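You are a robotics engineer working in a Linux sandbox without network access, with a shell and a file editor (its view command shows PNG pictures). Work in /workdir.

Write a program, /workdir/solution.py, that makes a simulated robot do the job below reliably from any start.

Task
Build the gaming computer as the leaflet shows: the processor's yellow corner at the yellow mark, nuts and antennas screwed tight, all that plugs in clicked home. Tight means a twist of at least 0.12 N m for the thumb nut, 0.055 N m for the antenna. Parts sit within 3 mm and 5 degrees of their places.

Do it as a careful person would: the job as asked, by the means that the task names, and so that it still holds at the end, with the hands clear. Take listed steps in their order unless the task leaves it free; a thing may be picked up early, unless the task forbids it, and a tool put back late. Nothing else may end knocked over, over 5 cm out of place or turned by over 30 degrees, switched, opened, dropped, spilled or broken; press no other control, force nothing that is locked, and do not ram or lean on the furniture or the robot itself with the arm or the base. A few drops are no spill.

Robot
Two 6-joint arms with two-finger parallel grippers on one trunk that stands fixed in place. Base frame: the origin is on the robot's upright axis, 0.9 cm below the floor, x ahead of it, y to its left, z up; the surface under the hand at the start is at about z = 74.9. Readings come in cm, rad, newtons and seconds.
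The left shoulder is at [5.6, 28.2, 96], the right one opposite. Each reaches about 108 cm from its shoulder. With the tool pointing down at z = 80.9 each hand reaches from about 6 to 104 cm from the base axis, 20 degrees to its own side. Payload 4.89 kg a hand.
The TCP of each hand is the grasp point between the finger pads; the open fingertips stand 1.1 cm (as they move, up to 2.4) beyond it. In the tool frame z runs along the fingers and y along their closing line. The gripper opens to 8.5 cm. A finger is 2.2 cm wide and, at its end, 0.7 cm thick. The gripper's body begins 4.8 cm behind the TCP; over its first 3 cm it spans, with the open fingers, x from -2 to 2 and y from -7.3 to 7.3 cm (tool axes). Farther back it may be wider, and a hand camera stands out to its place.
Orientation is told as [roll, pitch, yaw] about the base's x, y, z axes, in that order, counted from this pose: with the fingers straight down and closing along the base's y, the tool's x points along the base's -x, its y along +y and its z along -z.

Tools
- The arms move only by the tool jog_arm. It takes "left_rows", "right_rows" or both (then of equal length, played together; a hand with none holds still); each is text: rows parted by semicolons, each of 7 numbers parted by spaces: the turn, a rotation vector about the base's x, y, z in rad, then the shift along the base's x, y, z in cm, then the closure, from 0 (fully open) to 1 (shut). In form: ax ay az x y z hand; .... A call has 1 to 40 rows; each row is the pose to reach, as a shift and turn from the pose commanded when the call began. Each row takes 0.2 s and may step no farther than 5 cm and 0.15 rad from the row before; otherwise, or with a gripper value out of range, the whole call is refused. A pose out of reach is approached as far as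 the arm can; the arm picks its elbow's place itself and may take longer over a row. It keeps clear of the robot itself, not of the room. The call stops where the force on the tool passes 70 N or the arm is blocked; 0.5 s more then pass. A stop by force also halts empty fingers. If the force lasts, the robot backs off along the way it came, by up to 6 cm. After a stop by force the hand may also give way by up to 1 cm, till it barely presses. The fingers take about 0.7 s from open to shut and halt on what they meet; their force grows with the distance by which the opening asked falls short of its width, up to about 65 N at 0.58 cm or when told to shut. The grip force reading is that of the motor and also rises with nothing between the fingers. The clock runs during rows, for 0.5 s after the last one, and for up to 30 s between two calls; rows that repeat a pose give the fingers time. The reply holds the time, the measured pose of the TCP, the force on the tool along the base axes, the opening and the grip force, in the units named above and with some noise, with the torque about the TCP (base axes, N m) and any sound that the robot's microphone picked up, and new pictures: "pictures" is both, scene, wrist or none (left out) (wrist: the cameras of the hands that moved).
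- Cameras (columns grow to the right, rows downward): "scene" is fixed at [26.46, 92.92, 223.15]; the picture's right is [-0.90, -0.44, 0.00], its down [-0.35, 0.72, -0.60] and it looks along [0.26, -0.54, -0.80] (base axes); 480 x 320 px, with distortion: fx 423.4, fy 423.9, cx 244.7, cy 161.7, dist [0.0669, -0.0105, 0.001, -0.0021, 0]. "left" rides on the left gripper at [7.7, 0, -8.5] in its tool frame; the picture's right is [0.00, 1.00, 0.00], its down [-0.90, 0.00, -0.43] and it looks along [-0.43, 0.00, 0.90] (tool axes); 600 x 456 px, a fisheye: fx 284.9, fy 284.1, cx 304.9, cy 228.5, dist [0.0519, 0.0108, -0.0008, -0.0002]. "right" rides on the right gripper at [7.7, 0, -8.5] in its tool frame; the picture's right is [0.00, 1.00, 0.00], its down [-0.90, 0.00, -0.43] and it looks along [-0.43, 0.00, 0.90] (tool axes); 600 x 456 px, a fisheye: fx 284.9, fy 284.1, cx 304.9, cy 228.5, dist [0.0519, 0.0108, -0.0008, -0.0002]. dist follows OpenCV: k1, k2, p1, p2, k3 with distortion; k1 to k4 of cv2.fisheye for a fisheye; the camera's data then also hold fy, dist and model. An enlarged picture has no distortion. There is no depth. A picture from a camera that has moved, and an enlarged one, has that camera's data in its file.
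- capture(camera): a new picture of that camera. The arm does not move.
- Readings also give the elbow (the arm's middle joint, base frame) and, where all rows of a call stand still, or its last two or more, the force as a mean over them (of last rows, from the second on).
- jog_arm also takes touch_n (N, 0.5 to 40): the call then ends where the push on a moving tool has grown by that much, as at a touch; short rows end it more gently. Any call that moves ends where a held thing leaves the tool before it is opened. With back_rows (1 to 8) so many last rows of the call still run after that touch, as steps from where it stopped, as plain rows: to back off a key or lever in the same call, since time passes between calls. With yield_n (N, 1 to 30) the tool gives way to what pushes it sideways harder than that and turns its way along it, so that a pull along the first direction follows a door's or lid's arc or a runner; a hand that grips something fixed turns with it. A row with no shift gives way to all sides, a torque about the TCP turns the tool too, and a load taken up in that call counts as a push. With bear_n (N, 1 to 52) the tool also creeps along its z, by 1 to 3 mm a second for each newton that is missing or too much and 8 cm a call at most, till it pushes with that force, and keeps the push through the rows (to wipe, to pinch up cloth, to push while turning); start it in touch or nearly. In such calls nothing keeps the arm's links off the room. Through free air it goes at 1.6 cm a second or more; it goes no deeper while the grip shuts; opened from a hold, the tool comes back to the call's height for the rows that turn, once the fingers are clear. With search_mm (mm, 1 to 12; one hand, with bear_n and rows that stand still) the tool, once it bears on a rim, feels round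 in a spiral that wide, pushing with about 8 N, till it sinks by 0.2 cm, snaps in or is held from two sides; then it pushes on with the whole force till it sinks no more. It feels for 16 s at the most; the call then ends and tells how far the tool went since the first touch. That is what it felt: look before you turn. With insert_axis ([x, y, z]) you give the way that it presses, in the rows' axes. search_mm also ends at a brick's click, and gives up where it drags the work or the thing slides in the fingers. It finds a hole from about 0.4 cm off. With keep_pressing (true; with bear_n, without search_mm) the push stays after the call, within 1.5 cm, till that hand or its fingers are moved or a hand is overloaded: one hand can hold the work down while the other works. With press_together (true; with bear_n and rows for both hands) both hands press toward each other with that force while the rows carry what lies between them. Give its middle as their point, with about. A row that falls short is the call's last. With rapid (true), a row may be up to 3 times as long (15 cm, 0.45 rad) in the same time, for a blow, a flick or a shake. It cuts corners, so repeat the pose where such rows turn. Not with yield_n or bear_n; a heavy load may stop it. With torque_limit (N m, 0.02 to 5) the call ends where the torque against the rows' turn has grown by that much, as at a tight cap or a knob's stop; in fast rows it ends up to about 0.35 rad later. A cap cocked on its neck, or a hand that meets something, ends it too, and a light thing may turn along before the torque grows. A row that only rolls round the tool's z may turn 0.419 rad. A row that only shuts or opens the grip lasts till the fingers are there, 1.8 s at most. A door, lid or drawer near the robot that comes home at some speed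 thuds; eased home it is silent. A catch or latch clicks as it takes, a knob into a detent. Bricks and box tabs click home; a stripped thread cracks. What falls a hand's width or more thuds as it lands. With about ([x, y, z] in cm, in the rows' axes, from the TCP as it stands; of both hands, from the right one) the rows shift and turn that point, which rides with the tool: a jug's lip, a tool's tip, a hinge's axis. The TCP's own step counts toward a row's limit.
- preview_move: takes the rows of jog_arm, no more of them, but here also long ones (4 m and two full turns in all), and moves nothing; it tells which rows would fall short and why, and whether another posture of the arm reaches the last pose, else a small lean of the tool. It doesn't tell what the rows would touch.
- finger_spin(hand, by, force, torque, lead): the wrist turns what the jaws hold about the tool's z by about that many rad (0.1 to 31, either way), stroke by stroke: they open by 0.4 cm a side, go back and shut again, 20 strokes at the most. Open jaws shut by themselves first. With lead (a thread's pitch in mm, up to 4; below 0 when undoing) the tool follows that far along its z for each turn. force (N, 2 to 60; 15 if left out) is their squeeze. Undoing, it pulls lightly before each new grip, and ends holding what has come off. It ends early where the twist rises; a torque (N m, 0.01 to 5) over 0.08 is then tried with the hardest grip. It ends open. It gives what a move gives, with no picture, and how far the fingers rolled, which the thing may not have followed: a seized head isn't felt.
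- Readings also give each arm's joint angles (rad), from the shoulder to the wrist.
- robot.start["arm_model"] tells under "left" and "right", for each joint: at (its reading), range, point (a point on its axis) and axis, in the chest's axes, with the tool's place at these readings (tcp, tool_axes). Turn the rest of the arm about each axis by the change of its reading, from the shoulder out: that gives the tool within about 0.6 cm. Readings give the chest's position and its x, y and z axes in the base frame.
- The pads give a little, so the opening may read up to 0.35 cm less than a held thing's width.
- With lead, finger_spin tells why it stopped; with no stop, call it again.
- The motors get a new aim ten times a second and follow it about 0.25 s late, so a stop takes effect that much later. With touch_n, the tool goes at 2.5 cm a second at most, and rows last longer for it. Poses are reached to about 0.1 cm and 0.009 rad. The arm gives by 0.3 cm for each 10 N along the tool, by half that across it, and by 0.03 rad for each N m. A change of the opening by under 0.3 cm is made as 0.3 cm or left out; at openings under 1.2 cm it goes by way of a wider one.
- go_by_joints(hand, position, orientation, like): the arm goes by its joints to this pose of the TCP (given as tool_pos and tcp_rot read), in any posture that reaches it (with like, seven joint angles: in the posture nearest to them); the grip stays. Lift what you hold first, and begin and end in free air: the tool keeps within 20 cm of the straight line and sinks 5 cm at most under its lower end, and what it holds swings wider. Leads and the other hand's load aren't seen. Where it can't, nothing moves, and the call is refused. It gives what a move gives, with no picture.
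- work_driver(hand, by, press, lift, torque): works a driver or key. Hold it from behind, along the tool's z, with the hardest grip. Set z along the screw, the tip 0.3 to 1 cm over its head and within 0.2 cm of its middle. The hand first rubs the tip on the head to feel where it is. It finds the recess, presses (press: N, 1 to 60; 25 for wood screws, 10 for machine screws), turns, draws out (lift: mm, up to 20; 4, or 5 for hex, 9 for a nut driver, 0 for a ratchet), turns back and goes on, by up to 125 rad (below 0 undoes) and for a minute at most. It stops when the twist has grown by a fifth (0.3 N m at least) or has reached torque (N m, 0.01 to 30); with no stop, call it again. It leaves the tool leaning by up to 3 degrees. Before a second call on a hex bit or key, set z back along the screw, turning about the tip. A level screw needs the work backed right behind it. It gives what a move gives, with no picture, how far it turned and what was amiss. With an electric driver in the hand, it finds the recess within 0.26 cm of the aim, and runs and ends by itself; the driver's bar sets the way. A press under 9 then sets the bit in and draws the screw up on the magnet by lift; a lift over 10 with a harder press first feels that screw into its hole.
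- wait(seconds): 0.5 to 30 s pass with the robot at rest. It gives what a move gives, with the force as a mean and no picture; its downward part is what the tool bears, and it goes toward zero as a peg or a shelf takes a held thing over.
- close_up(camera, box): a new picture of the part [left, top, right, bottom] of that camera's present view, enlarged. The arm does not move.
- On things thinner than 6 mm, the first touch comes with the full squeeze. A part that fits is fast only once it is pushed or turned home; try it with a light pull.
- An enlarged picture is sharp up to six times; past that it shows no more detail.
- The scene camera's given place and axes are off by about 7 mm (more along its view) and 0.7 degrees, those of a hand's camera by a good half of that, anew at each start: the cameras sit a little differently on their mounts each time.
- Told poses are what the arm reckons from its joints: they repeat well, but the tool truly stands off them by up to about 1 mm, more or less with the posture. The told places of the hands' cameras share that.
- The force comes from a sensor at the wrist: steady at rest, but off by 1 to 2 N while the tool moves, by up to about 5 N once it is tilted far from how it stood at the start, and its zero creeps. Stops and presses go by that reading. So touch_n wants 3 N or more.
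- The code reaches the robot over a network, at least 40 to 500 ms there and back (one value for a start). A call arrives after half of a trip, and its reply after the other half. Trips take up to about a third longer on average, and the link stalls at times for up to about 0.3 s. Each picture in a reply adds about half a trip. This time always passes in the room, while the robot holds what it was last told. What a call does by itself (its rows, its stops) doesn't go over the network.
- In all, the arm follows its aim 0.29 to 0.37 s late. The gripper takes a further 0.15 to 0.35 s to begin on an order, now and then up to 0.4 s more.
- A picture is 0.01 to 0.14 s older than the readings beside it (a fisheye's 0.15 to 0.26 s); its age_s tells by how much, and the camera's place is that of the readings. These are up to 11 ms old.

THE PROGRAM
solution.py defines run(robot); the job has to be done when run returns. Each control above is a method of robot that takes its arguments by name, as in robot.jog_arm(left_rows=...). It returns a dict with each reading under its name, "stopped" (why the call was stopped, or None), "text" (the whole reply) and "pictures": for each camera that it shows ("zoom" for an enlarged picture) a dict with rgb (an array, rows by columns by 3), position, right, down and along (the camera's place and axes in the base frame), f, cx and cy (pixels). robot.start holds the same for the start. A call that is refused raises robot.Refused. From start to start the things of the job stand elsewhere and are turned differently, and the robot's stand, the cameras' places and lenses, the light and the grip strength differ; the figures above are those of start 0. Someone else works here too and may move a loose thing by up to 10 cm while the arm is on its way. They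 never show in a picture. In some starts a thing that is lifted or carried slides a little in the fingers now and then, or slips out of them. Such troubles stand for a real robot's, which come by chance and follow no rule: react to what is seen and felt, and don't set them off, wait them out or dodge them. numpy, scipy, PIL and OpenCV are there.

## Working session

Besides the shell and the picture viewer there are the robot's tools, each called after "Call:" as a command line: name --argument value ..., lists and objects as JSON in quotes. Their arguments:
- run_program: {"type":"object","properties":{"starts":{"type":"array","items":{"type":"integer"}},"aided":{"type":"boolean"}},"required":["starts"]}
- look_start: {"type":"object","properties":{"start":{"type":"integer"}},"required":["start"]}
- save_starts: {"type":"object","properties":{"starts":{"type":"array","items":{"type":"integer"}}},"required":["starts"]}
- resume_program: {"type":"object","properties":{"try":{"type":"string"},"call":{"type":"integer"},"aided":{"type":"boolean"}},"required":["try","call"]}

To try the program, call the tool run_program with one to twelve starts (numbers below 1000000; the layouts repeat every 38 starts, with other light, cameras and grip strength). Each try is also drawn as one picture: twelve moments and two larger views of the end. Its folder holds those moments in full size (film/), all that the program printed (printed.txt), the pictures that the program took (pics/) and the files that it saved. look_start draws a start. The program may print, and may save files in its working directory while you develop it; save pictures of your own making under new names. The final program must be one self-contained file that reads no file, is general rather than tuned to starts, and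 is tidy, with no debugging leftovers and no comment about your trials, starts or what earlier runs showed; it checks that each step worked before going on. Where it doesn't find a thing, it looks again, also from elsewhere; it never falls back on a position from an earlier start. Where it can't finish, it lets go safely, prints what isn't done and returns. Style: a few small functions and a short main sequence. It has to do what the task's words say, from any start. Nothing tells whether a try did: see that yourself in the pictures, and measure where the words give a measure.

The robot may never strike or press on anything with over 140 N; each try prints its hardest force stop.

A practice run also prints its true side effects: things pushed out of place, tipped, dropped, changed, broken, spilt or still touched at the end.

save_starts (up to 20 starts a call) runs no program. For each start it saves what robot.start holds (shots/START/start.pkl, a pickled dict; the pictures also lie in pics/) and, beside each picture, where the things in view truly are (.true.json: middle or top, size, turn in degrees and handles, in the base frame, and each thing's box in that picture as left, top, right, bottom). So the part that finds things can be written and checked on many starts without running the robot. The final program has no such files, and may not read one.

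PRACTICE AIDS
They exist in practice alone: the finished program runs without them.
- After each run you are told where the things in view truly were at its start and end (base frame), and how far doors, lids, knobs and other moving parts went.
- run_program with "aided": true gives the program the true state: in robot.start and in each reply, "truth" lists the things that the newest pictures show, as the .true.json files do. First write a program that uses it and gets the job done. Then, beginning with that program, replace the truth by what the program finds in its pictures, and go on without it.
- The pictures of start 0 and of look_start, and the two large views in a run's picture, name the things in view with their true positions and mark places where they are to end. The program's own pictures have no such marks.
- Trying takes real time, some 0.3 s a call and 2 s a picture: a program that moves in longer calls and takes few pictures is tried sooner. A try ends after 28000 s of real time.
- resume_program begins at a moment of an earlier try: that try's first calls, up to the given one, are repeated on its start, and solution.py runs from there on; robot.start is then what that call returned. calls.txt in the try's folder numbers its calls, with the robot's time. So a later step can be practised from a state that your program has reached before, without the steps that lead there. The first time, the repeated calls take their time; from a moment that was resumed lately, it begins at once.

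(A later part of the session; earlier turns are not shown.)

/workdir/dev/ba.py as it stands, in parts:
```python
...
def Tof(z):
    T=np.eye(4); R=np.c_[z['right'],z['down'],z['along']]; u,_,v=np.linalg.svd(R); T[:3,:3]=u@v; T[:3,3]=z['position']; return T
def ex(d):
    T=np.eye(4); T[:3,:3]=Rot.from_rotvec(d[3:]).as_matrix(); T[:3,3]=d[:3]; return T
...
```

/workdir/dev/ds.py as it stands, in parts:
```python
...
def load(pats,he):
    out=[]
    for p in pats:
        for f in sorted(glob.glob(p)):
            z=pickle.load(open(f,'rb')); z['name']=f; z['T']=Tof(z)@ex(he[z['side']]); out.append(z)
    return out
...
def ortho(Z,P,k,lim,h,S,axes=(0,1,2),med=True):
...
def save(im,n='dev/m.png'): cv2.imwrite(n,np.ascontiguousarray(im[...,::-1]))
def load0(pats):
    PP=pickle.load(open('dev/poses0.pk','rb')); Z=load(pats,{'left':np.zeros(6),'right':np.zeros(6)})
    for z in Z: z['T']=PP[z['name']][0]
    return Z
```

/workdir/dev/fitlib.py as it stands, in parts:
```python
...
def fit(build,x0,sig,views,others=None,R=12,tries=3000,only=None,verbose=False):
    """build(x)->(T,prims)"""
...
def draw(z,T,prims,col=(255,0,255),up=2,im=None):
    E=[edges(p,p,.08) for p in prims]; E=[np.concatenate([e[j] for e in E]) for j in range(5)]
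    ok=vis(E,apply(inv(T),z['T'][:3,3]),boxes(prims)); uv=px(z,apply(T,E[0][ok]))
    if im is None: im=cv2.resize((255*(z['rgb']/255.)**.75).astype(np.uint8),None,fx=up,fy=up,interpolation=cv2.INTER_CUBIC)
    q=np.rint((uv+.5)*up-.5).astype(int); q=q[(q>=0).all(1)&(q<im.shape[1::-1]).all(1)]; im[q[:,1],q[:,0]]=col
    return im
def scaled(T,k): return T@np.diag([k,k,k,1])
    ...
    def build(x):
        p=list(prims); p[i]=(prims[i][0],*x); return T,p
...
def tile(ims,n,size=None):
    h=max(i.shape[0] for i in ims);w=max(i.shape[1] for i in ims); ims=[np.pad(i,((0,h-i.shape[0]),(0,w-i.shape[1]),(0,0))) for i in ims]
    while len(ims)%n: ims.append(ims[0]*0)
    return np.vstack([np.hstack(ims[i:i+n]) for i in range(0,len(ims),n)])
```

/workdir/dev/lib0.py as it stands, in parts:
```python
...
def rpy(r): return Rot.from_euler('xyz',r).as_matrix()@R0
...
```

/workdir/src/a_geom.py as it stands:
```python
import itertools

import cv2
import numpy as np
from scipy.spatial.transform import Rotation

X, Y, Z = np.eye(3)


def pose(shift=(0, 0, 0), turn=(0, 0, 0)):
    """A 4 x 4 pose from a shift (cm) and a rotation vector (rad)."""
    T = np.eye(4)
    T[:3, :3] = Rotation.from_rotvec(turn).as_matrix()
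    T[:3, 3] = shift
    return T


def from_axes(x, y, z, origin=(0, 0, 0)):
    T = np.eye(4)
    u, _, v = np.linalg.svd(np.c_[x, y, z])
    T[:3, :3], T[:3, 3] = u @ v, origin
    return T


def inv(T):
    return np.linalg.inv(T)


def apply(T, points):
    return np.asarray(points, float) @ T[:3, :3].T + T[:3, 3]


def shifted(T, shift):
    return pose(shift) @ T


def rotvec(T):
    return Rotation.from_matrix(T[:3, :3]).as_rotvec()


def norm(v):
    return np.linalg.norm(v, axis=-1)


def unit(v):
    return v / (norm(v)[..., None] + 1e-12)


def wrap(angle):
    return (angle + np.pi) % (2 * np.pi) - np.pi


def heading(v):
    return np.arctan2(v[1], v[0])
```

View /workdir/dev/m.png

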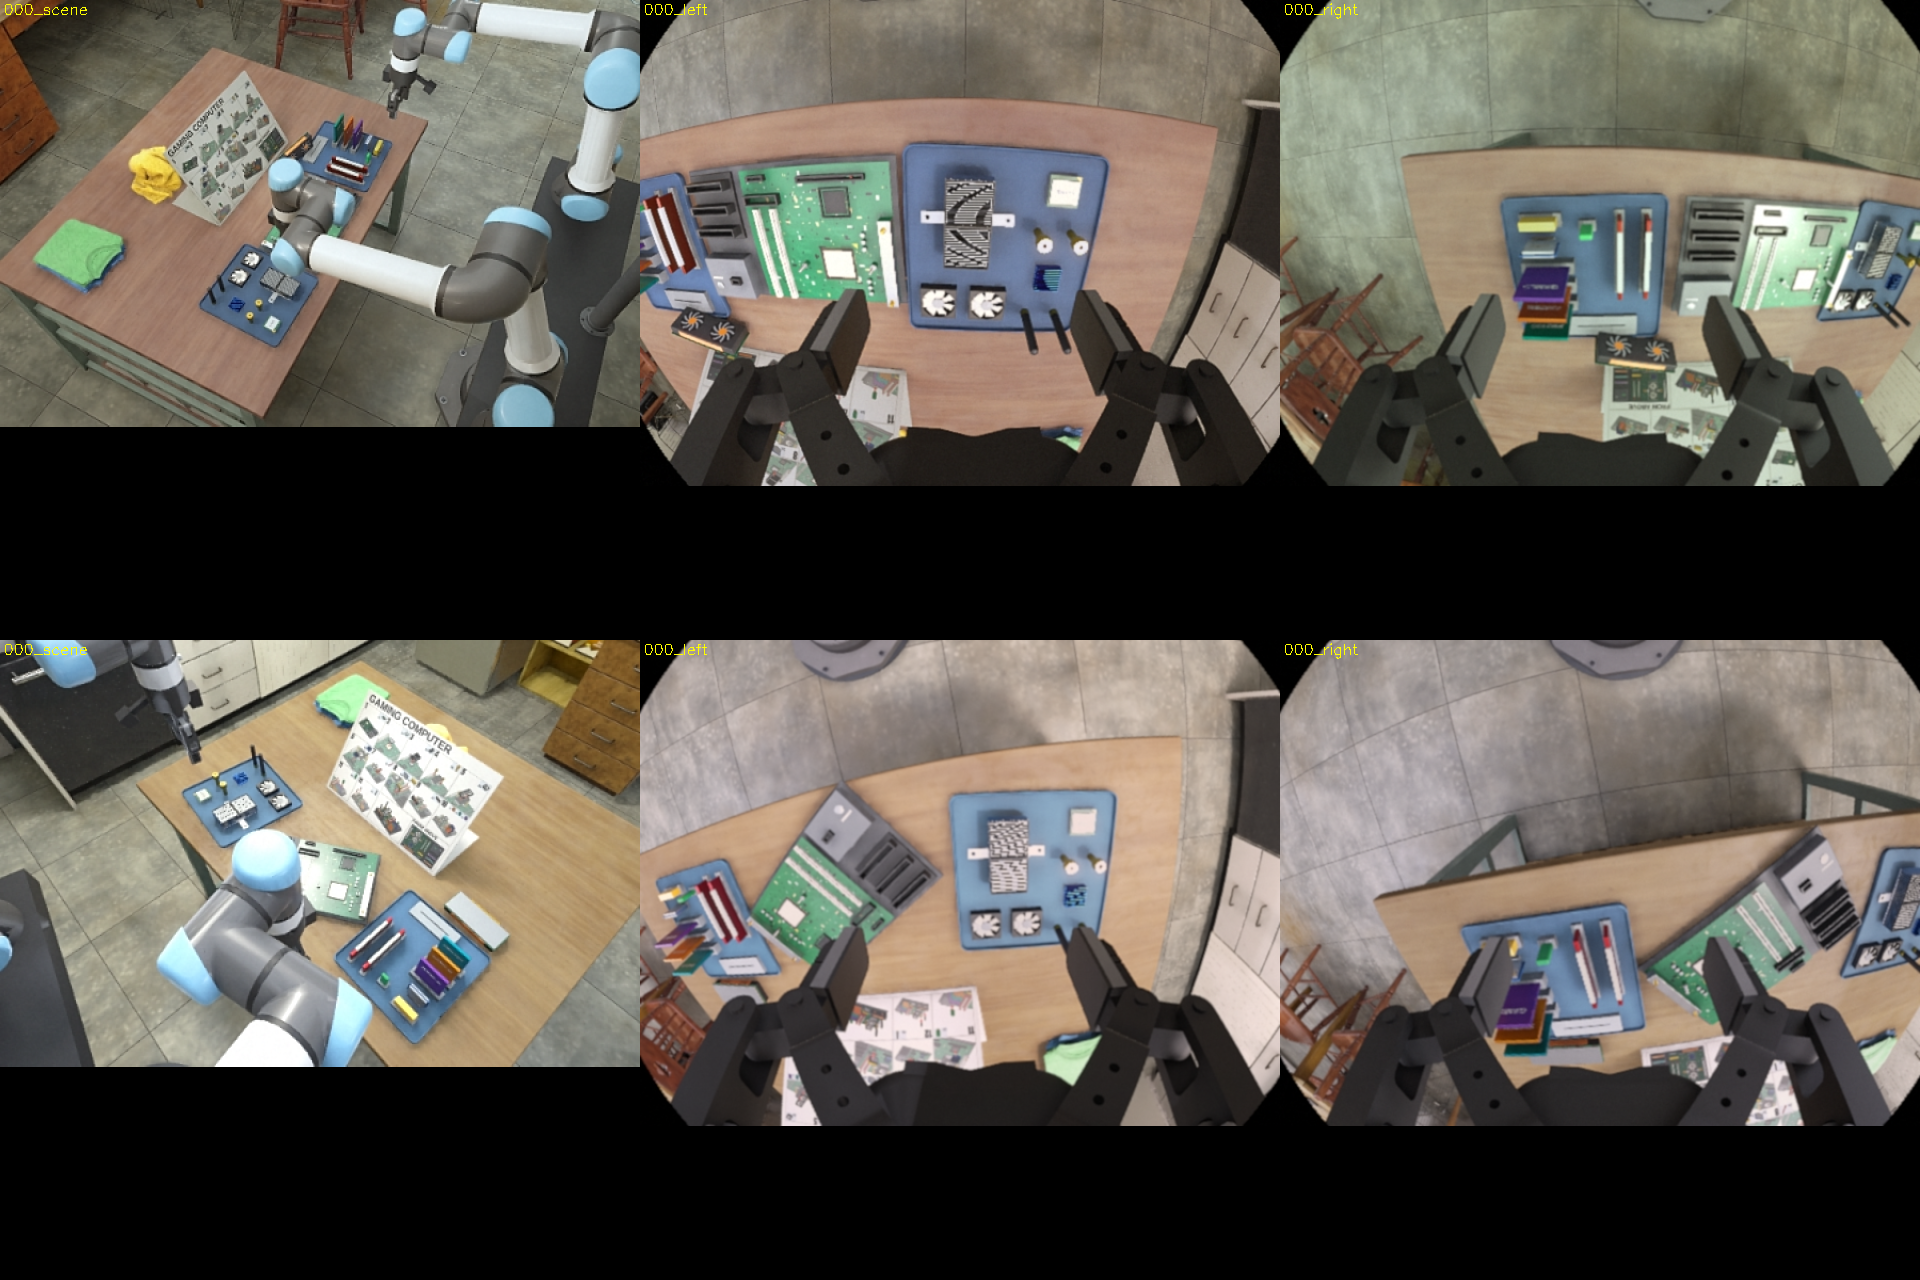

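```bash
cd /workdir; cat dev/ba.py | head -40; cat dev/m3.py | head -60; cat dev/m5.py
```

```text
import sys,glob,pickle,numpy as np,cv2
from scipy.spatial.transform import Rotation as Rot
from scipy.optimize import least_squares
np.set_printoptions(precision=4,suppress=True,linewidth=200)
def Tof(z):
    T=np.eye(4); R=np.c_[z['right'],z['down'],z['along']]; u,_,v=np.linalg.svd(R); T[:3,:3]=u@v; T[:3,3]=z['position']; return T
def ex(d):
    T=np.eye(4); T[:3,:3]=Rot.from_rotvec(d[3:]).as_matrix(); T[:3,3]=d[:3]; return T
def calib(Z):
    sift=cv2.SIFT_create(contrastThreshold=0.02); K=[sift.detectAndCompute(cv2.cvtColor(z['rgb'],cv2.COLOR_RGB2GRAY),None) for z in Z]
    Ts=[Tof(z) for z in Z]; I=[];J=[];A=[];B=[]
    ray=lambda z,p:np.array([(p[0]-0.25-z['cx'])/z['f'],(p[1]-0.25-z['cy'])/z['f'],1])
    bf=cv2.BFMatcher()
    for i in range(len(Z)):
        for j in range(i):
            if np.linalg.norm(Ts[i][:3,3]-Ts[j][:3,3])<3 or K[i][1] is None or K[j][1] is None: continue
            for m in bf.knnMatch(K[i][1],K[j][1],k=2):
                if len(m)==2 and m[0].distance<0.65*m[1].distance:
                    I.append(i);J.append(j);A.append(ray(Z[i],K[i][0][m[0].queryIdx].pt));B.append(ray(Z[j],K[j][0][m[0].trainIdx].pt))
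    I,J,A,B=map(np.array,(I,J,A,B)); Ts=np.array(Ts)
    def res(d,full=False):
        T=Ts@ex(d); a=np.einsum('nij,nj->ni',T[I,:3,:3],A); b=np.einsum('nij,nj->ni',T[J,:3,:3],B); n=np.cross(a,b); nn=np.linalg.norm(n,axis=1)+1e-9
        D=T[J,:3,3]-T[I,:3,3]; r=(D*n).sum(1)/nn
        if full:
            t=(np.cross(D,b)*n).sum(1)/nn**2; return r,T[I,:3,3]+a*t[:,None]
        return r/np.linalg.norm(D,axis=1)*15
    r,X=res(np.zeros(6),True); ok=(abs(r)<1.5)&(X[:,2]>70)&(X[:,2]<90)
    I,J,A,B=I[ok],J[ok],A[ok],B[ok]; d=np.zeros(6)
    for s in (0.3,0.1,0.03,0.02): d=least_squares(res,d,loss='cauchy',f_scale=s,bounds=([-1.5]*3+[-.03]*3,[1.5]*3+[.03]*3),x_scale=[1]*3+[.03]*3).x
    r=res(d); print(len(r),d,np.median(abs(r)))
    return d
if __name__=='__main__':
    Z=[pickle.load(open(f,'rb')) for f in sorted(glob.glob(sys.argv[1]+'/*_[0-9][0-9][0-9].pkl'))]
    out={s:calib([z for z in Z if z['side']==s]) for s in('left','right')}
    pickle.dump(out,open(sys.argv[1]+'/he.pk','wb'))
from fitlib import *
import pickle as pk
V=load0(['runs/007_start0/lt_*.pkl'])
k=0.9905
def P(x,y,z,yaw): return scaled(pose([x,y,z],[0,0,np.radians(yaw)]),k)
def go(name,p0,build,x0,sig,R=20):
    x,q=fit(lambda x:(P(*x[:4]),build(*x[4:])),list(p0)+list(x0),[.12,.12,0,1]+list(sig),V,R=R)
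    print(name,x[:4],x[4:],round(q,2),flush=True); return P(*x[:4]),build(*x[4:])
if __name__=='__main__':
  O=[]
  O.append(go('cpu',(71.6,38.6,76.1,-92.5),lambda w,h,a,b,t:[('b',0,0,w,w,0,h),('b',0,0,a,b,h,t)],[4,.16,3.4,3,.5],[.05,.1,.1,.1,.1]))
  O.append(go('cooler',(75.4,27,75.3,-92.5),lambda w,d,z0,z1,L,tw,t,hx,hd,f,c,e:[('b',0,0,w,d,z0,z1),('b',0,0,L,tw,t-.3,t),('o',hx,0,hd,0,t,t),('o',-hx,0,hd,0,t,t),('m',0,c,f,f,z1-e,z1-e),('m',0,-c,f,f,z1-e,z1-e)],[5.5,11,.6,3.5,11.6,1.6,.4,5,.6,5.05,2.75,.1],[.1,.1,.3,.1,.1,.1,.2,.05,.05,.05,.05,.1]))
  for p in((88,29.7),(87.7,22.9)): O.append(go('fan',(*p,75.3,-92.5),lambda w,h,c,e:[('b',0,0,w,w,0,h),('o',0,0,c,0,h,h),('o',0,0,e,0,h,h)],[5,1.5,4.7,1.7],[.05,.1,.1,.1]))
  O.append(go('hs',(83.8,37.8,75.3,-92.5),lambda w,d,h:[('b',0,0,w,d,0,h)],[3.4,3.4,1.5],[.05,.05,.1]))
  for p in((77.4,40.4),(77.2,35.9)): O.append(go('nut',(*p,75.3,-92.5),lambda a,b,h,t,c:[('c',0,0,a,0,0,h),('c',0,0,b,0,h,t),('o',0,0,c,0,t,t)],[1.1,1.9,3.1,4.4,.45],[.1,.05,.2,.1,.05]))
  for p in((90.3,39.9),(90.2,35.4)): O.append(go('ant',(*p,75.3,-92.5),lambda a,b,h,t,c:[('c',0,0,a,0,0,h),('c',0,0,b,0,h,t),('c',0,0,c,0,t,8.6)],[1.25,1.2,.9,8.2,.9],[.1,.1,.2,.2,.1]))
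  ims=[]
  for s in('024','040','025','027','026','021'):
    z=[z for z in V if z['name'].endswith(s+'.pkl')][0]; im=None
    for T,pr in O: im=draw(z,T,pr,im=im,up=1.05)
    ims.append(im)
  save(tile(ims,3))
from fitlib import *
from lib0 import rpy,tilt
he={'left':np.array([-0.1822,0.3488,-0.0698,0.0035,-0.0032,-0.0035]),'right':np.array([0.1413,-0.1614,-0.3714,-0.0089,-0.0011,-0.0056])}
Z=load(['runs/008_start0/grip*.pkl'],he); ims=[]
for i,ax,h in((0,(2,1,0),.9),(3,(2,1,0),.9),(5,(2,0,1),0)):
    z=Z[i]; T=np.eye(4); T[:3,:3]=tilt([-.785,0,0],-1.57 if i<5 else 0); T[:3,3]=[55,0,105]; print(z['o'])
    ims.append(ortho([z],T,1,(-15.5,3.5,-8,12),h,32,ax))
save(tile(ims,3))
```

```bash
cd /workdir; cat > dev/m6.py <<'E'
from fitlib import *
from ba import Tof,ex
import sys
he={'left':np.array([-0.1822,0.3488,-0.0698,0.0035,-0.0032,-0.0035]),'right':np.array([0.1413,-0.1614,-0.3714,-0.0089,-0.0011,-0.0056])}
st=pickle.load(open('shots/0/start.pkl','rb'))
from lib0 import rpy
def toolT(p,R): T=np.eye(4);T[:3,:3]=R;T[:3,3]=p;return T
mount={s:inv(toolT(st[s+'_tool_pos'],rpy(st[s+'_tcp_rot'])))@Tof(st['pictures'][s]) for s in he}
tip=lambda w:-3.27+np.sqrt(5.7**2-(w/2-.6)**2)
K=0.994
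def views(name):
    out=[]
    for z in load([f'runs/009_start0/{name}_own*.pkl',f'runs/009_start0/{name}_0*.pkl'],he):
        if 'own' in z['name']: z['T']=mount[z['side']]@ex(he[z['side']])
        else: z['T']=inv(toolT(*pickle.load(open(z['name'][:-3]+'hand','rb'))))@z['T']
        out.append(z)
    return out
def go(name,G,build,x0,sig,names,rounds=3):
    V=views(name); x=np.array(x0,float); T0=[z['T'] for z in V]
    GG=lambda d:scaled(pose(d[:3])@G@pose((0,0,0),d[3:]),K)
    d,q=fit(lambda d:(GG(d),build(*x)),np.zeros(6),[.15,.1,.15,.01,.02,.01],V,R=25); P=GG(d)
    off=[np.zeros(6) for z in V]
    for r in range(rounds):
        for i,z in enumerate(V):
            z['T']=T0[i]; c=pose(P[:3,3])
            f=lambda e:c@pose(e[:3],e[3:])@inv(c)
            off[i],q=fit(lambda e:(f(e+off[i])@P,build(*x)),np.zeros(6),np.array([.06]*3+[.003]*3)*(1 if r==0 else .3),[z],R=14 if r==0 else 5,tries=1000)[0]+off[i],0
            z['T']=inv(f(off[i]))@T0[i]
        x,q=fit(lambda x:(P,build(*x)),x,np.array(sig)*(1 if r==0 else .4),V,R=14 if r==0 else 6)
    print(name,'d',d,'q',round(q,2),' '.join('%s=%.3f'%a for a in zip(names.split(),x)),flush=True)
    print('   off',[o[:3].round(2).tolist() for o in off])
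    return [cv2.resize(draw(z,P,build(*x),up=1),(480,480)) for z in V]
def GA(w,tz,zb): return from_axes(-Y,-X,-Z,[0,0,tz+tip(w)-zb])
jobs=dict(
cpu=lambda:go('cpu',GA(4,76,76.1),lambda w,h,a,b,t:[('b',0,0,w,w,0,h),('b',0,0,a,b,h,t)],[4,.18,3.56,2.92,.5],[.02,.05,.05,.05,.05],'w h a b t'),
cooler=lambda:go('cooler',GA(5.4,77,75.3),lambda c,z0,w,d,z1,z2,z3,L,tw,t0,t1,hx,hd,f,cy:[('b',0,0,c,c,0,z0),('b',0,0,w,d,z0,z1),('b',0,0,w,d,z2,z3),('b',0,0,L,tw,t0,t1),('o',hx,0,hd,0,t1,t1),('o',-hx,0,hd,0,t1,t1),('m',0,cy,f,f,z3,z3),('m',0,-cy,f,f,z3,z3)],[4,.4,5.5,11,.65,3.1,3.5,11.6,1.55,.4,.65,5,.6,5.07,2.75],[.2,.1,.03,.05,.1,.1,.05,.05,.05,.1,.1,.03,.03,.05,.05],'c z0 w d z1 z2 z3 L tw t0 t1 hx hd f cy'),
fan=lambda:go('fan',GA(5,75.7,75.3),lambda w,h,c,e:[('b',0,0,w,w,0,h),('o',0,0,c,0,h,h),('o',0,0,e,0,h,h)],[5,1.5,4.7,1.7],[.02,.05,.05,.05],'w h c e'),
hs=lambda:go('hs',GA(3.4,75.7,75.3),lambda w,b,h,p,t,n:[('b',0,0,w,w,0,b)]+[('b',0,(i-4)*p,n,t,b,h) for i in range(9)],[3.4,.3,1.5,.4,.1,3.36],[.03,.05,.05,.01,.02,.03],'w b h p t n'),
nut=lambda:go('nut',GA(1.8,78.4,75.3),lambda a,b,h,t,c:[('c',0,0,a,0,0,h),('c',0,0,b,0,h,t),('o',0,0,c,0,t,t)],[1.1,1.9,3.04,4.44,.45],[.05,.05,.1,.1,.05],'a b h t c'),
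ant=lambda:go('ant',GA(1.3,81.8,75.3),lambda a,b,h,t:[('c',0,0,a,0,0,h),('c',0,0,b,0,h,t)],[1.3,1.25,1.15,8.1],[.05,.05,.1,.1],'a b h t'),
mem=lambda:go('mem',GA(.7,77.4,75.4),lambda a,L,z0,z1,b,l,y0,y1,c,cl,ky,kw:[('b',0,0,a,L,z0,z1),('b',0,0,b,l,y0,y1),('b',0,(ky-kw/2-cl/2)/2,c,ky-kw/2+cl/2,0,z0),('b',0,(ky+kw/2+cl/2)/2,c,cl/2-ky-kw/2,0,z0)],[.6,13.3,.62,3.65,.72,10,3.15,3.9,.14,13.3,1.2,.3],[.03,.05,.1,.1,.02,.05,.1,.1,.03,.1,.1,.05],'a L z0 z1 b l y0 y1 c cl ky kw'),
pow=lambda:go('pow',GA(5.3,77.2,75.4),lambda a,b,z0,z1,c,d:[('b',0,0,a,b,z0,z1),('b',0,0,c,d,0,z0)],[5.3,1.4,1.1,3.4,5,.8],[.02,.05,.1,.1,.05,.05],'a b z0 z1 c d'),
snd=lambda:go('snd',GA(5.4,78,75.4),lambda a,b,z0,z1,c,d,y0,y1,e,f:[('b',0,0,a,b,z0,z1),('b',0,0,c,d,y0,y1),('b',0,0,e,f,0,z0)],[5.4,.16,.82,5,4.6,1.05,.82,4.6,2.2,.16],[.02,.03,.1,.1,.05,.05,.1,.1,.05,.03],'a b z0 z1 c d y0 y1 e f'),
plug=lambda:go('plug',GA(1.7,78,75.4),lambda a,b,z0,z1,c,d:[('b',0,0,a,b,z0,z1),('b',0,0,c,d,0,z0)],[1.7,.8,1.1,4.9,1.2,.45],[.03,.05,.1,.1,.05,.05],'a b z0 z1 c d'),
drv=lambda:go('drv',GA(7,82.5,75.4),lambda a,b,z1:[('b',0,0,a,b,0,z1)],[7,.7,10],[.02,.03,.05],'a b z1'),
)
if __name__=='__main__':
    ims=[]
    for n in sys.argv[1:]: ims+=jobs[n]()
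    save(tile(ims,4))
E
time python dev/m6.py cpu cooler hs mem
```

```text
cpu d [ 0.138 -0.011 -0.055 -0.007 -0.015 -0.007] q 0.64 w=4.002 h=0.169 a=3.529 b=2.921 t=0.503
   off [[-0.1, 0.04, 0.15], [-0.07, 0.01, -0.01], [-0.02, 0.12, -0.01], [-0.12, 0.02, -0.03]]
cooler d [ 0.014  0.023  0.078 -0.02  -0.    -0.001] q 0.59 c=4.007 z0=0.420 w=5.524 d=11.008 z1=0.659 z2=3.094 z3=3.495 L=11.573 tw=1.545 t0=0.319 t1=0.617 hx=5.010 hd=0.596 f=5.049 cy=2.751
   off [[-0.08, -0.0, 0.03], [0.12, -0.09, -0.07], [-0.16, 0.15, 0.24], [-0.06, 0.11, -0.08]]
hs d [ 0.015  0.075 -0.008  0.032 -0.    -0.004] q 0.53 w=3.400 b=0.298 h=1.502 p=0.401 t=0.110 n=3.358
   off [[-0.01, -0.0, 0.01], [0.04, -0.15, -0.1], [-0.01, -0.05, -0.0], [0.08, -0.03, 0.15]]
mem d [ 0.02   0.046 -0.006 -0.001  0.014  0.003] q 0.71 a=0.662 L=13.174 z0=0.651 z1=3.916 b=0.727 l=9.987 y0=3.123 y1=3.902 c=0.099 cl=13.364 ky=1.217 kw=0.313
   off [[0.07, 0.02, 0.02], [0.0, -0.1, 0.03], [0.11, -0.13, 0.07], [-0.01, 0.0, 0.01]]
real	0m5.820s
user	0m10.188s
sys	0m0.355s
```

View /workdir/dev/m.png

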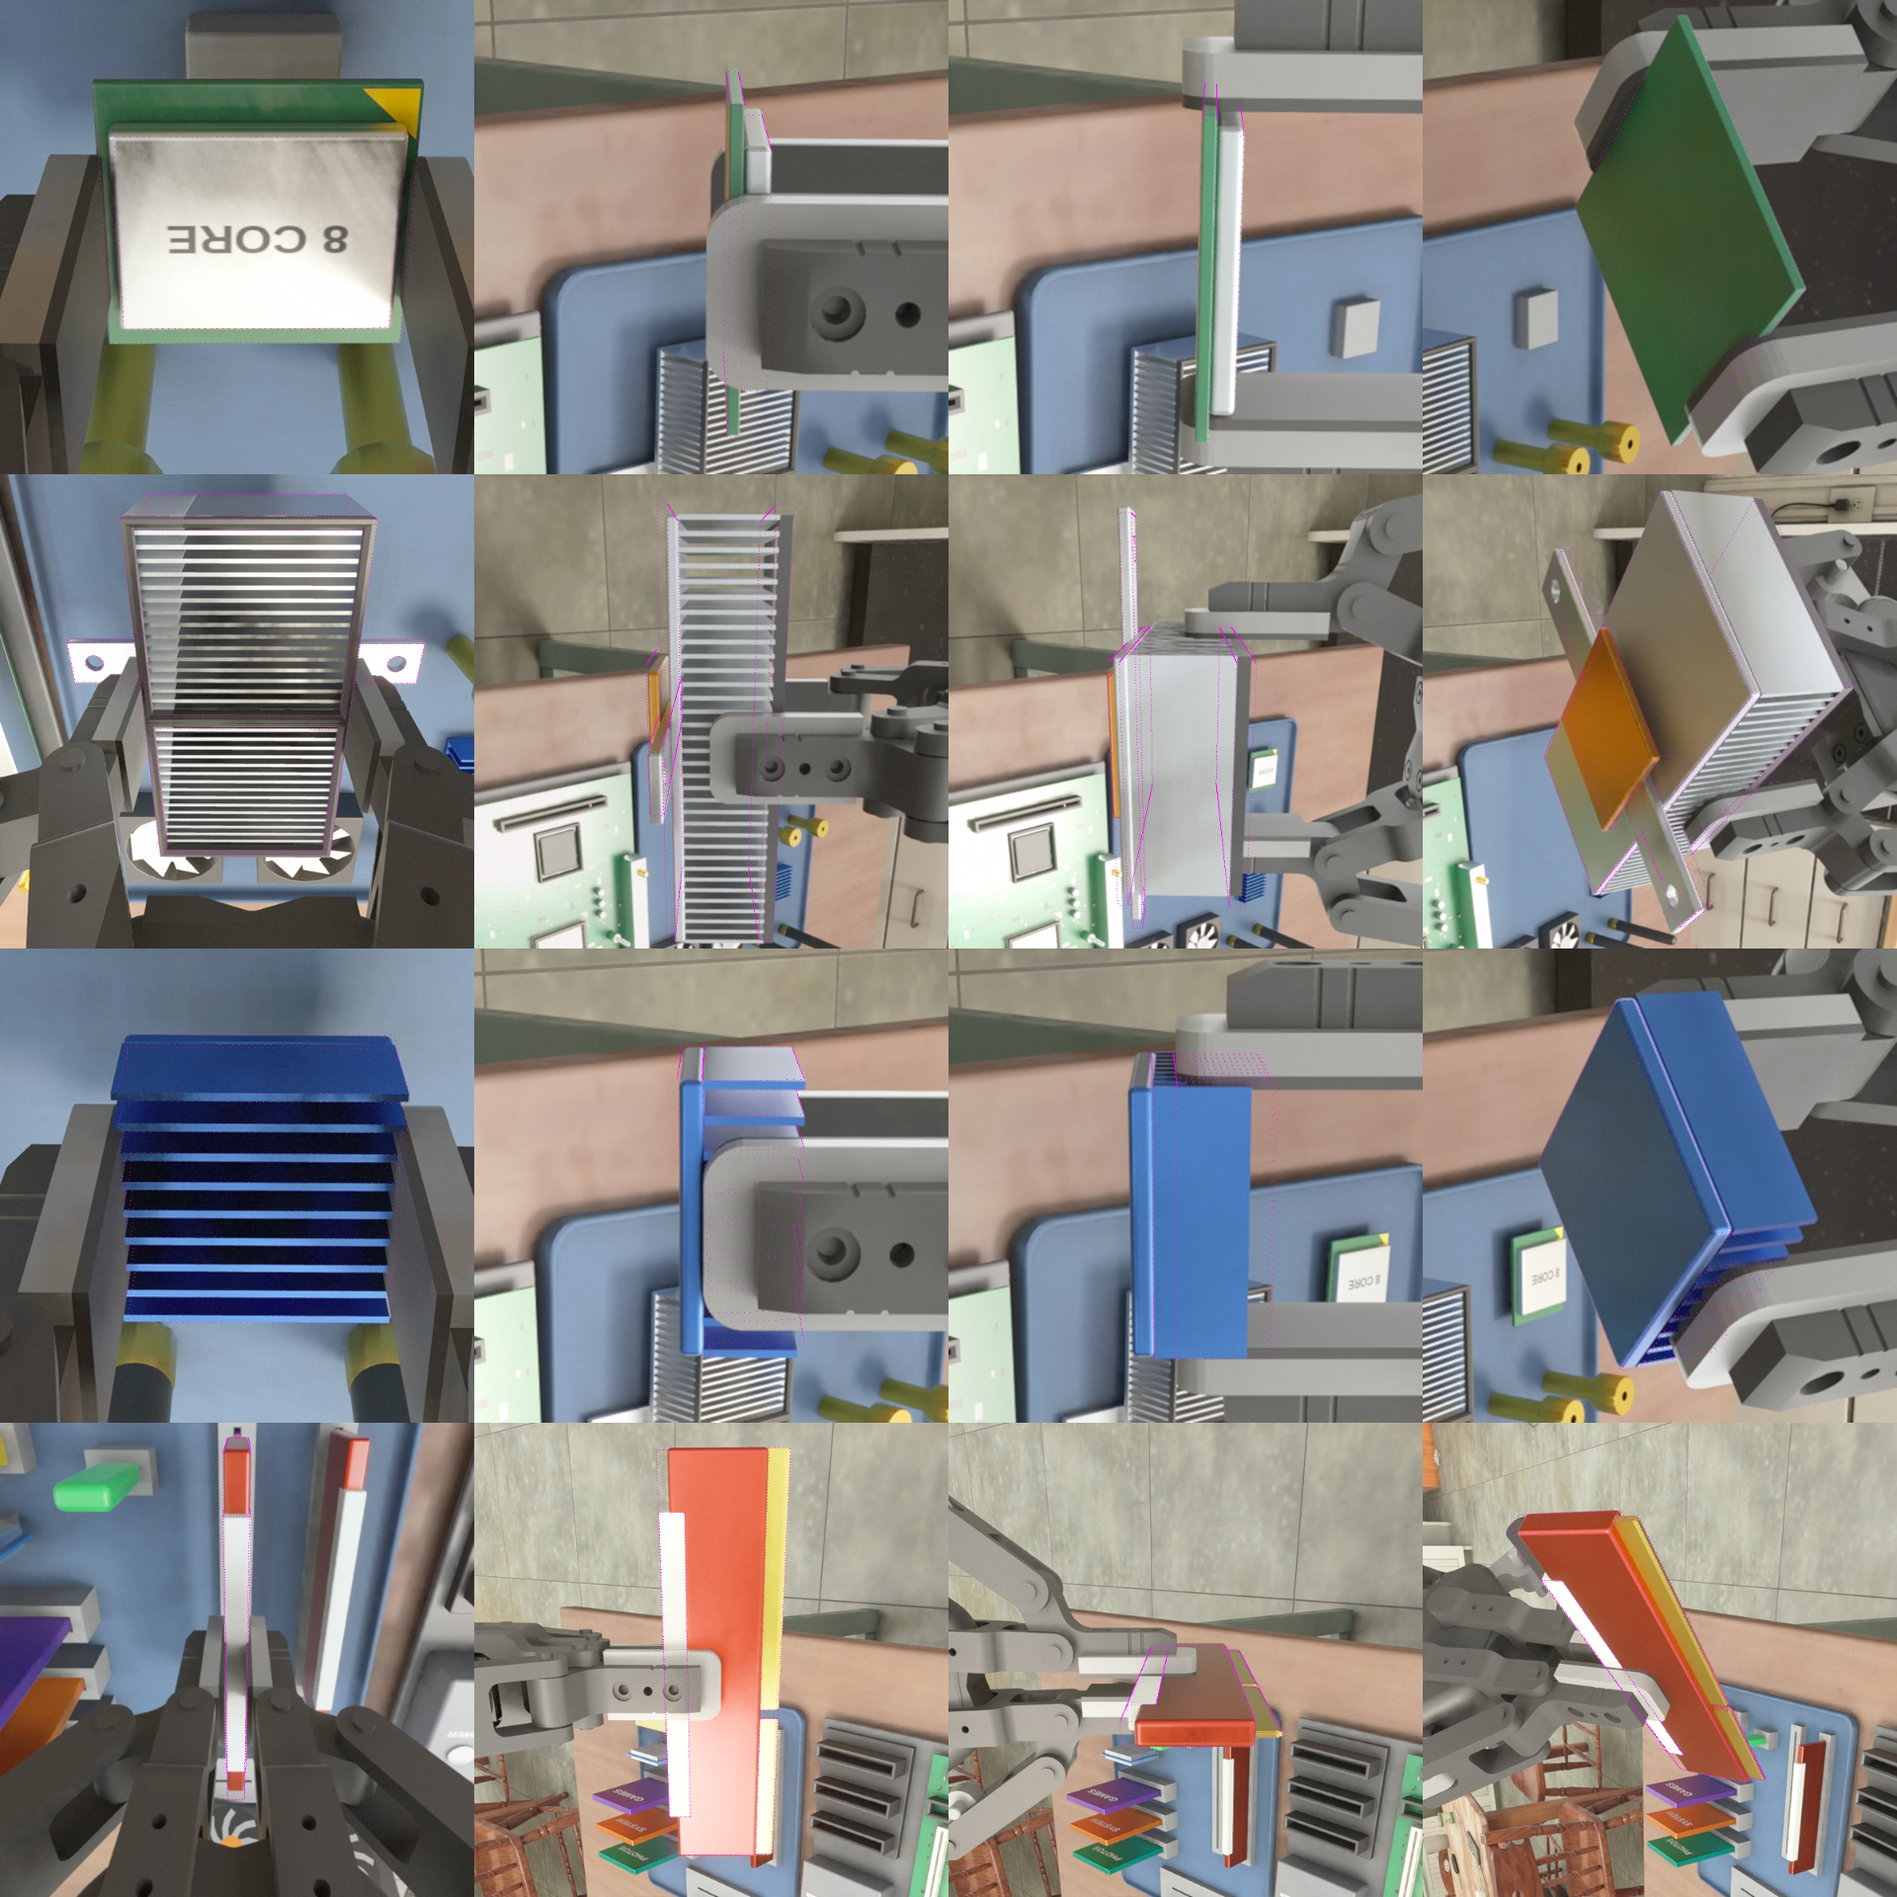

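```bash
cd /workdir; cat >> dev/m6.py <<'E'
E
python - <<'E'
import sys; sys.path.insert(0,'dev')
from m6 import *
ims=[]
for n in 'fan nut ant pow snd plug drv'.split(): 
    r=jobs[n](); ims+=[cv2.resize(i,(330,330)) for i in r[1:3]]
r=go('mem',GA(.7,77.4,75.4),lambda a,L,z0,z1,b,l,y0,y1,c,cl,ky,kw:[('b',0,0,a,L,z0,z1),('b',0,0,b,l,y0,y1),('b',0,(ky-kw/2-cl/2)/2,c,ky-kw/2+cl/2,0,z0),('b',0,(ky+kw/2+cl/2)/2,c,cl/2-ky-kw/2,0,z0)],[.6,13.3,.65,3.62,.72,10,3.12,3.9,.14,13.3,1.2,.3],[.03,.05,.03,.03,.02,.05,.03,.03,.03,.1,.1,.05],'a L z0 z1 b l y0 y1 c cl ky kw'); ims+=[cv2.resize(i,(330,330)) for i in r[1:3]]
for N in (31,32,33,34):
    r=go('cooler',GA(5.4,77,75.3),lambda z0,z1,z2,z3,p,t,f:[('b',0,0,4,4,0,z0),('b',0,0,5.5,11,z0,z1),('b',0,0,11.57,1.55,.32,.62),('o',5,0,.6,0,.62,.62),('o',-5,0,.6,0,.62,.62)]+[('b',0,(i-(N-1)/2)*p,5.5,t,z1,z2) for i in range(N)]+[('b',s*(5.5+f)/4,0,(5.5-f)/2,11,z2,z3) for s in(-1,1)]+[('b',0,s*(11-(5.5-f)/2)/2,5.5,(5.5-f)/2,z2,z3) for s in(-1,1)],[.6,.85,3.1,3.5,10.9/(N-1),.09,5.06],[.05,.05,.05,.03,.003,.02,.03],'z0 z1 z2 z3 p t f',rounds=2)
    ims.append(cv2.resize(r[1],(330,330)))
save(tile(ims,5))
E
```

```text
fan d [-0.046 -0.015 -0.005  0.001 -0.008  0.005] q 0.75 w=5.001 h=1.491 c=4.754 e=1.685
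   off [[-0.07, 0.05, 0.15], [-0.05, 0.1, -0.06], [-0.03, 0.08, -0.0], [-0.14, 0.02, -0.08]]
nut d [ 0.011 -0.089 -0.039 -0.001 -0.037  0.003] q 0.67 a=1.115 b=1.853 h=3.025 t=4.445 c=0.471
   off [[-0.12, -0.0, 0.22], [-0.03, 0.14, 0.01], [0.21, 0.06, 0.06], [-0.02, -0.02, -0.01]]
ant d [ 0.068 -0.056 -0.033 -0.02  -0.016  0.002] q 0.62 a=1.256 b=1.258 h=1.131 t=8.211
   off [[0.09, 0.01, -0.13], [-0.02, 0.02, -0.02], [0.08, 0.02, 0.02], [-0.19, 0.09, -0.11]]
pow d [ 0.016 -0.014  0.088  0.027 -0.002  0.003] q 0.66 a=5.274 b=1.381 z0=1.078 z1=3.399 c=5.007 d=0.798
   off [[-0.04, -0.01, 0.05], [-0.05, -0.16, -0.04], [0.12, -0.07, -0.01], [-0.22, -0.09, -0.18]]
snd d [ 0.046  0.028  0.089  0.006 -0.003  0.004] q 0.67 a=5.388 b=0.149 z0=0.825 z1=5.004 c=4.611 d=1.039 y0=0.835 y1=4.588 e=2.216 f=0.171
   off [[-0.06, -0.01, 0.08], [-0.0, -0.02, -0.09], [0.11, -0.07, 0.0], [-0.15, -0.06, -0.1]]
plug d [-0.21  -0.04  -0.103  0.015 -0.009  0.003] q 0.52 a=1.713 b=0.792 z0=1.101 z1=4.893 c=1.207 d=0.463
   off [[0.03, 0.07, -0.03], [0.01, 0.04, -0.03], [0.05, -0.01, 0.07], [-0.15, -0.03, -0.1]]
drv d [-0.031 -0.077 -0.048  0.005 -0.008  0.012] q 0.67 a=7.002 b=0.696 z1=9.985
   off [[-0.02, 0.09, 0.12], [-0.02, -0.09, 0.0], [0.38, -0.06, 0.12], [-0.2, -0.06, 0.07]]
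mem d [ 0.03   0.04   0.009 -0.001  0.005  0.002] q 0.68 a=0.691 L=13.148 z0=0.665 z1=3.531 b=0.726 l=9.990 y0=3.125 y1=3.895 c=0.091 cl=13.338 ky=1.207 kw=0.320
   off [[0.04, -0.0, 0.01], [-0.01, -0.06, 0.01], [0.19, -0.09, 0.04], [-0.04, -0.03, -0.03]]
cooler d [-0.002  0.033  0.263 -0.021  0.003 -0.003] q 0.6 z0=0.611 z1=0.853 z2=3.186 z3=3.486 p=0.362 t=0.017 f=5.075
   off [[0.01, -0.03, 0.01], [-0.1, 0.07, -0.24], [0.21, 0.05, 0.07], [0.18, -0.06, 0.09]]
cooler d [ 0.043  0.029  0.301 -0.026 -0.    -0.002] q 0.64 z0=0.613 z1=0.856 z2=3.101 z3=3.483 p=0.352 t=0.125 f=5.283
   off [[-0.15, 0.0, 0.13], [-0.15, 0.1, -0.22], [0.19, 0.05, 0.04], [0.12, -0.05, 0.05]]
cooler d [-0.024  0.115  0.098 -0.008 -0.043 -0.02 ] q 0.65 z0=0.595 z1=0.787 z2=3.095 z3=3.541 p=0.340 t=0.121 f=5.055
   off [[-0.06, -0.1, 0.07], [0.01, 0.38, -0.02], [0.21, 0.01, 0.18], [0.01, 0.02, -0.0]]
cooler d [-0.067  0.083 -0.06   0.004  0.005 -0.001] q 0.65 z0=0.590 z1=0.843 z2=3.101 z3=3.511 p=0.330 t=0.119 f=5.059
   off [[0.05, 0.0, -0.05], [0.03, -0.03, -0.0], [-0.36, 0.02, 0.16], [0.03, -0.04, -0.01]]
```

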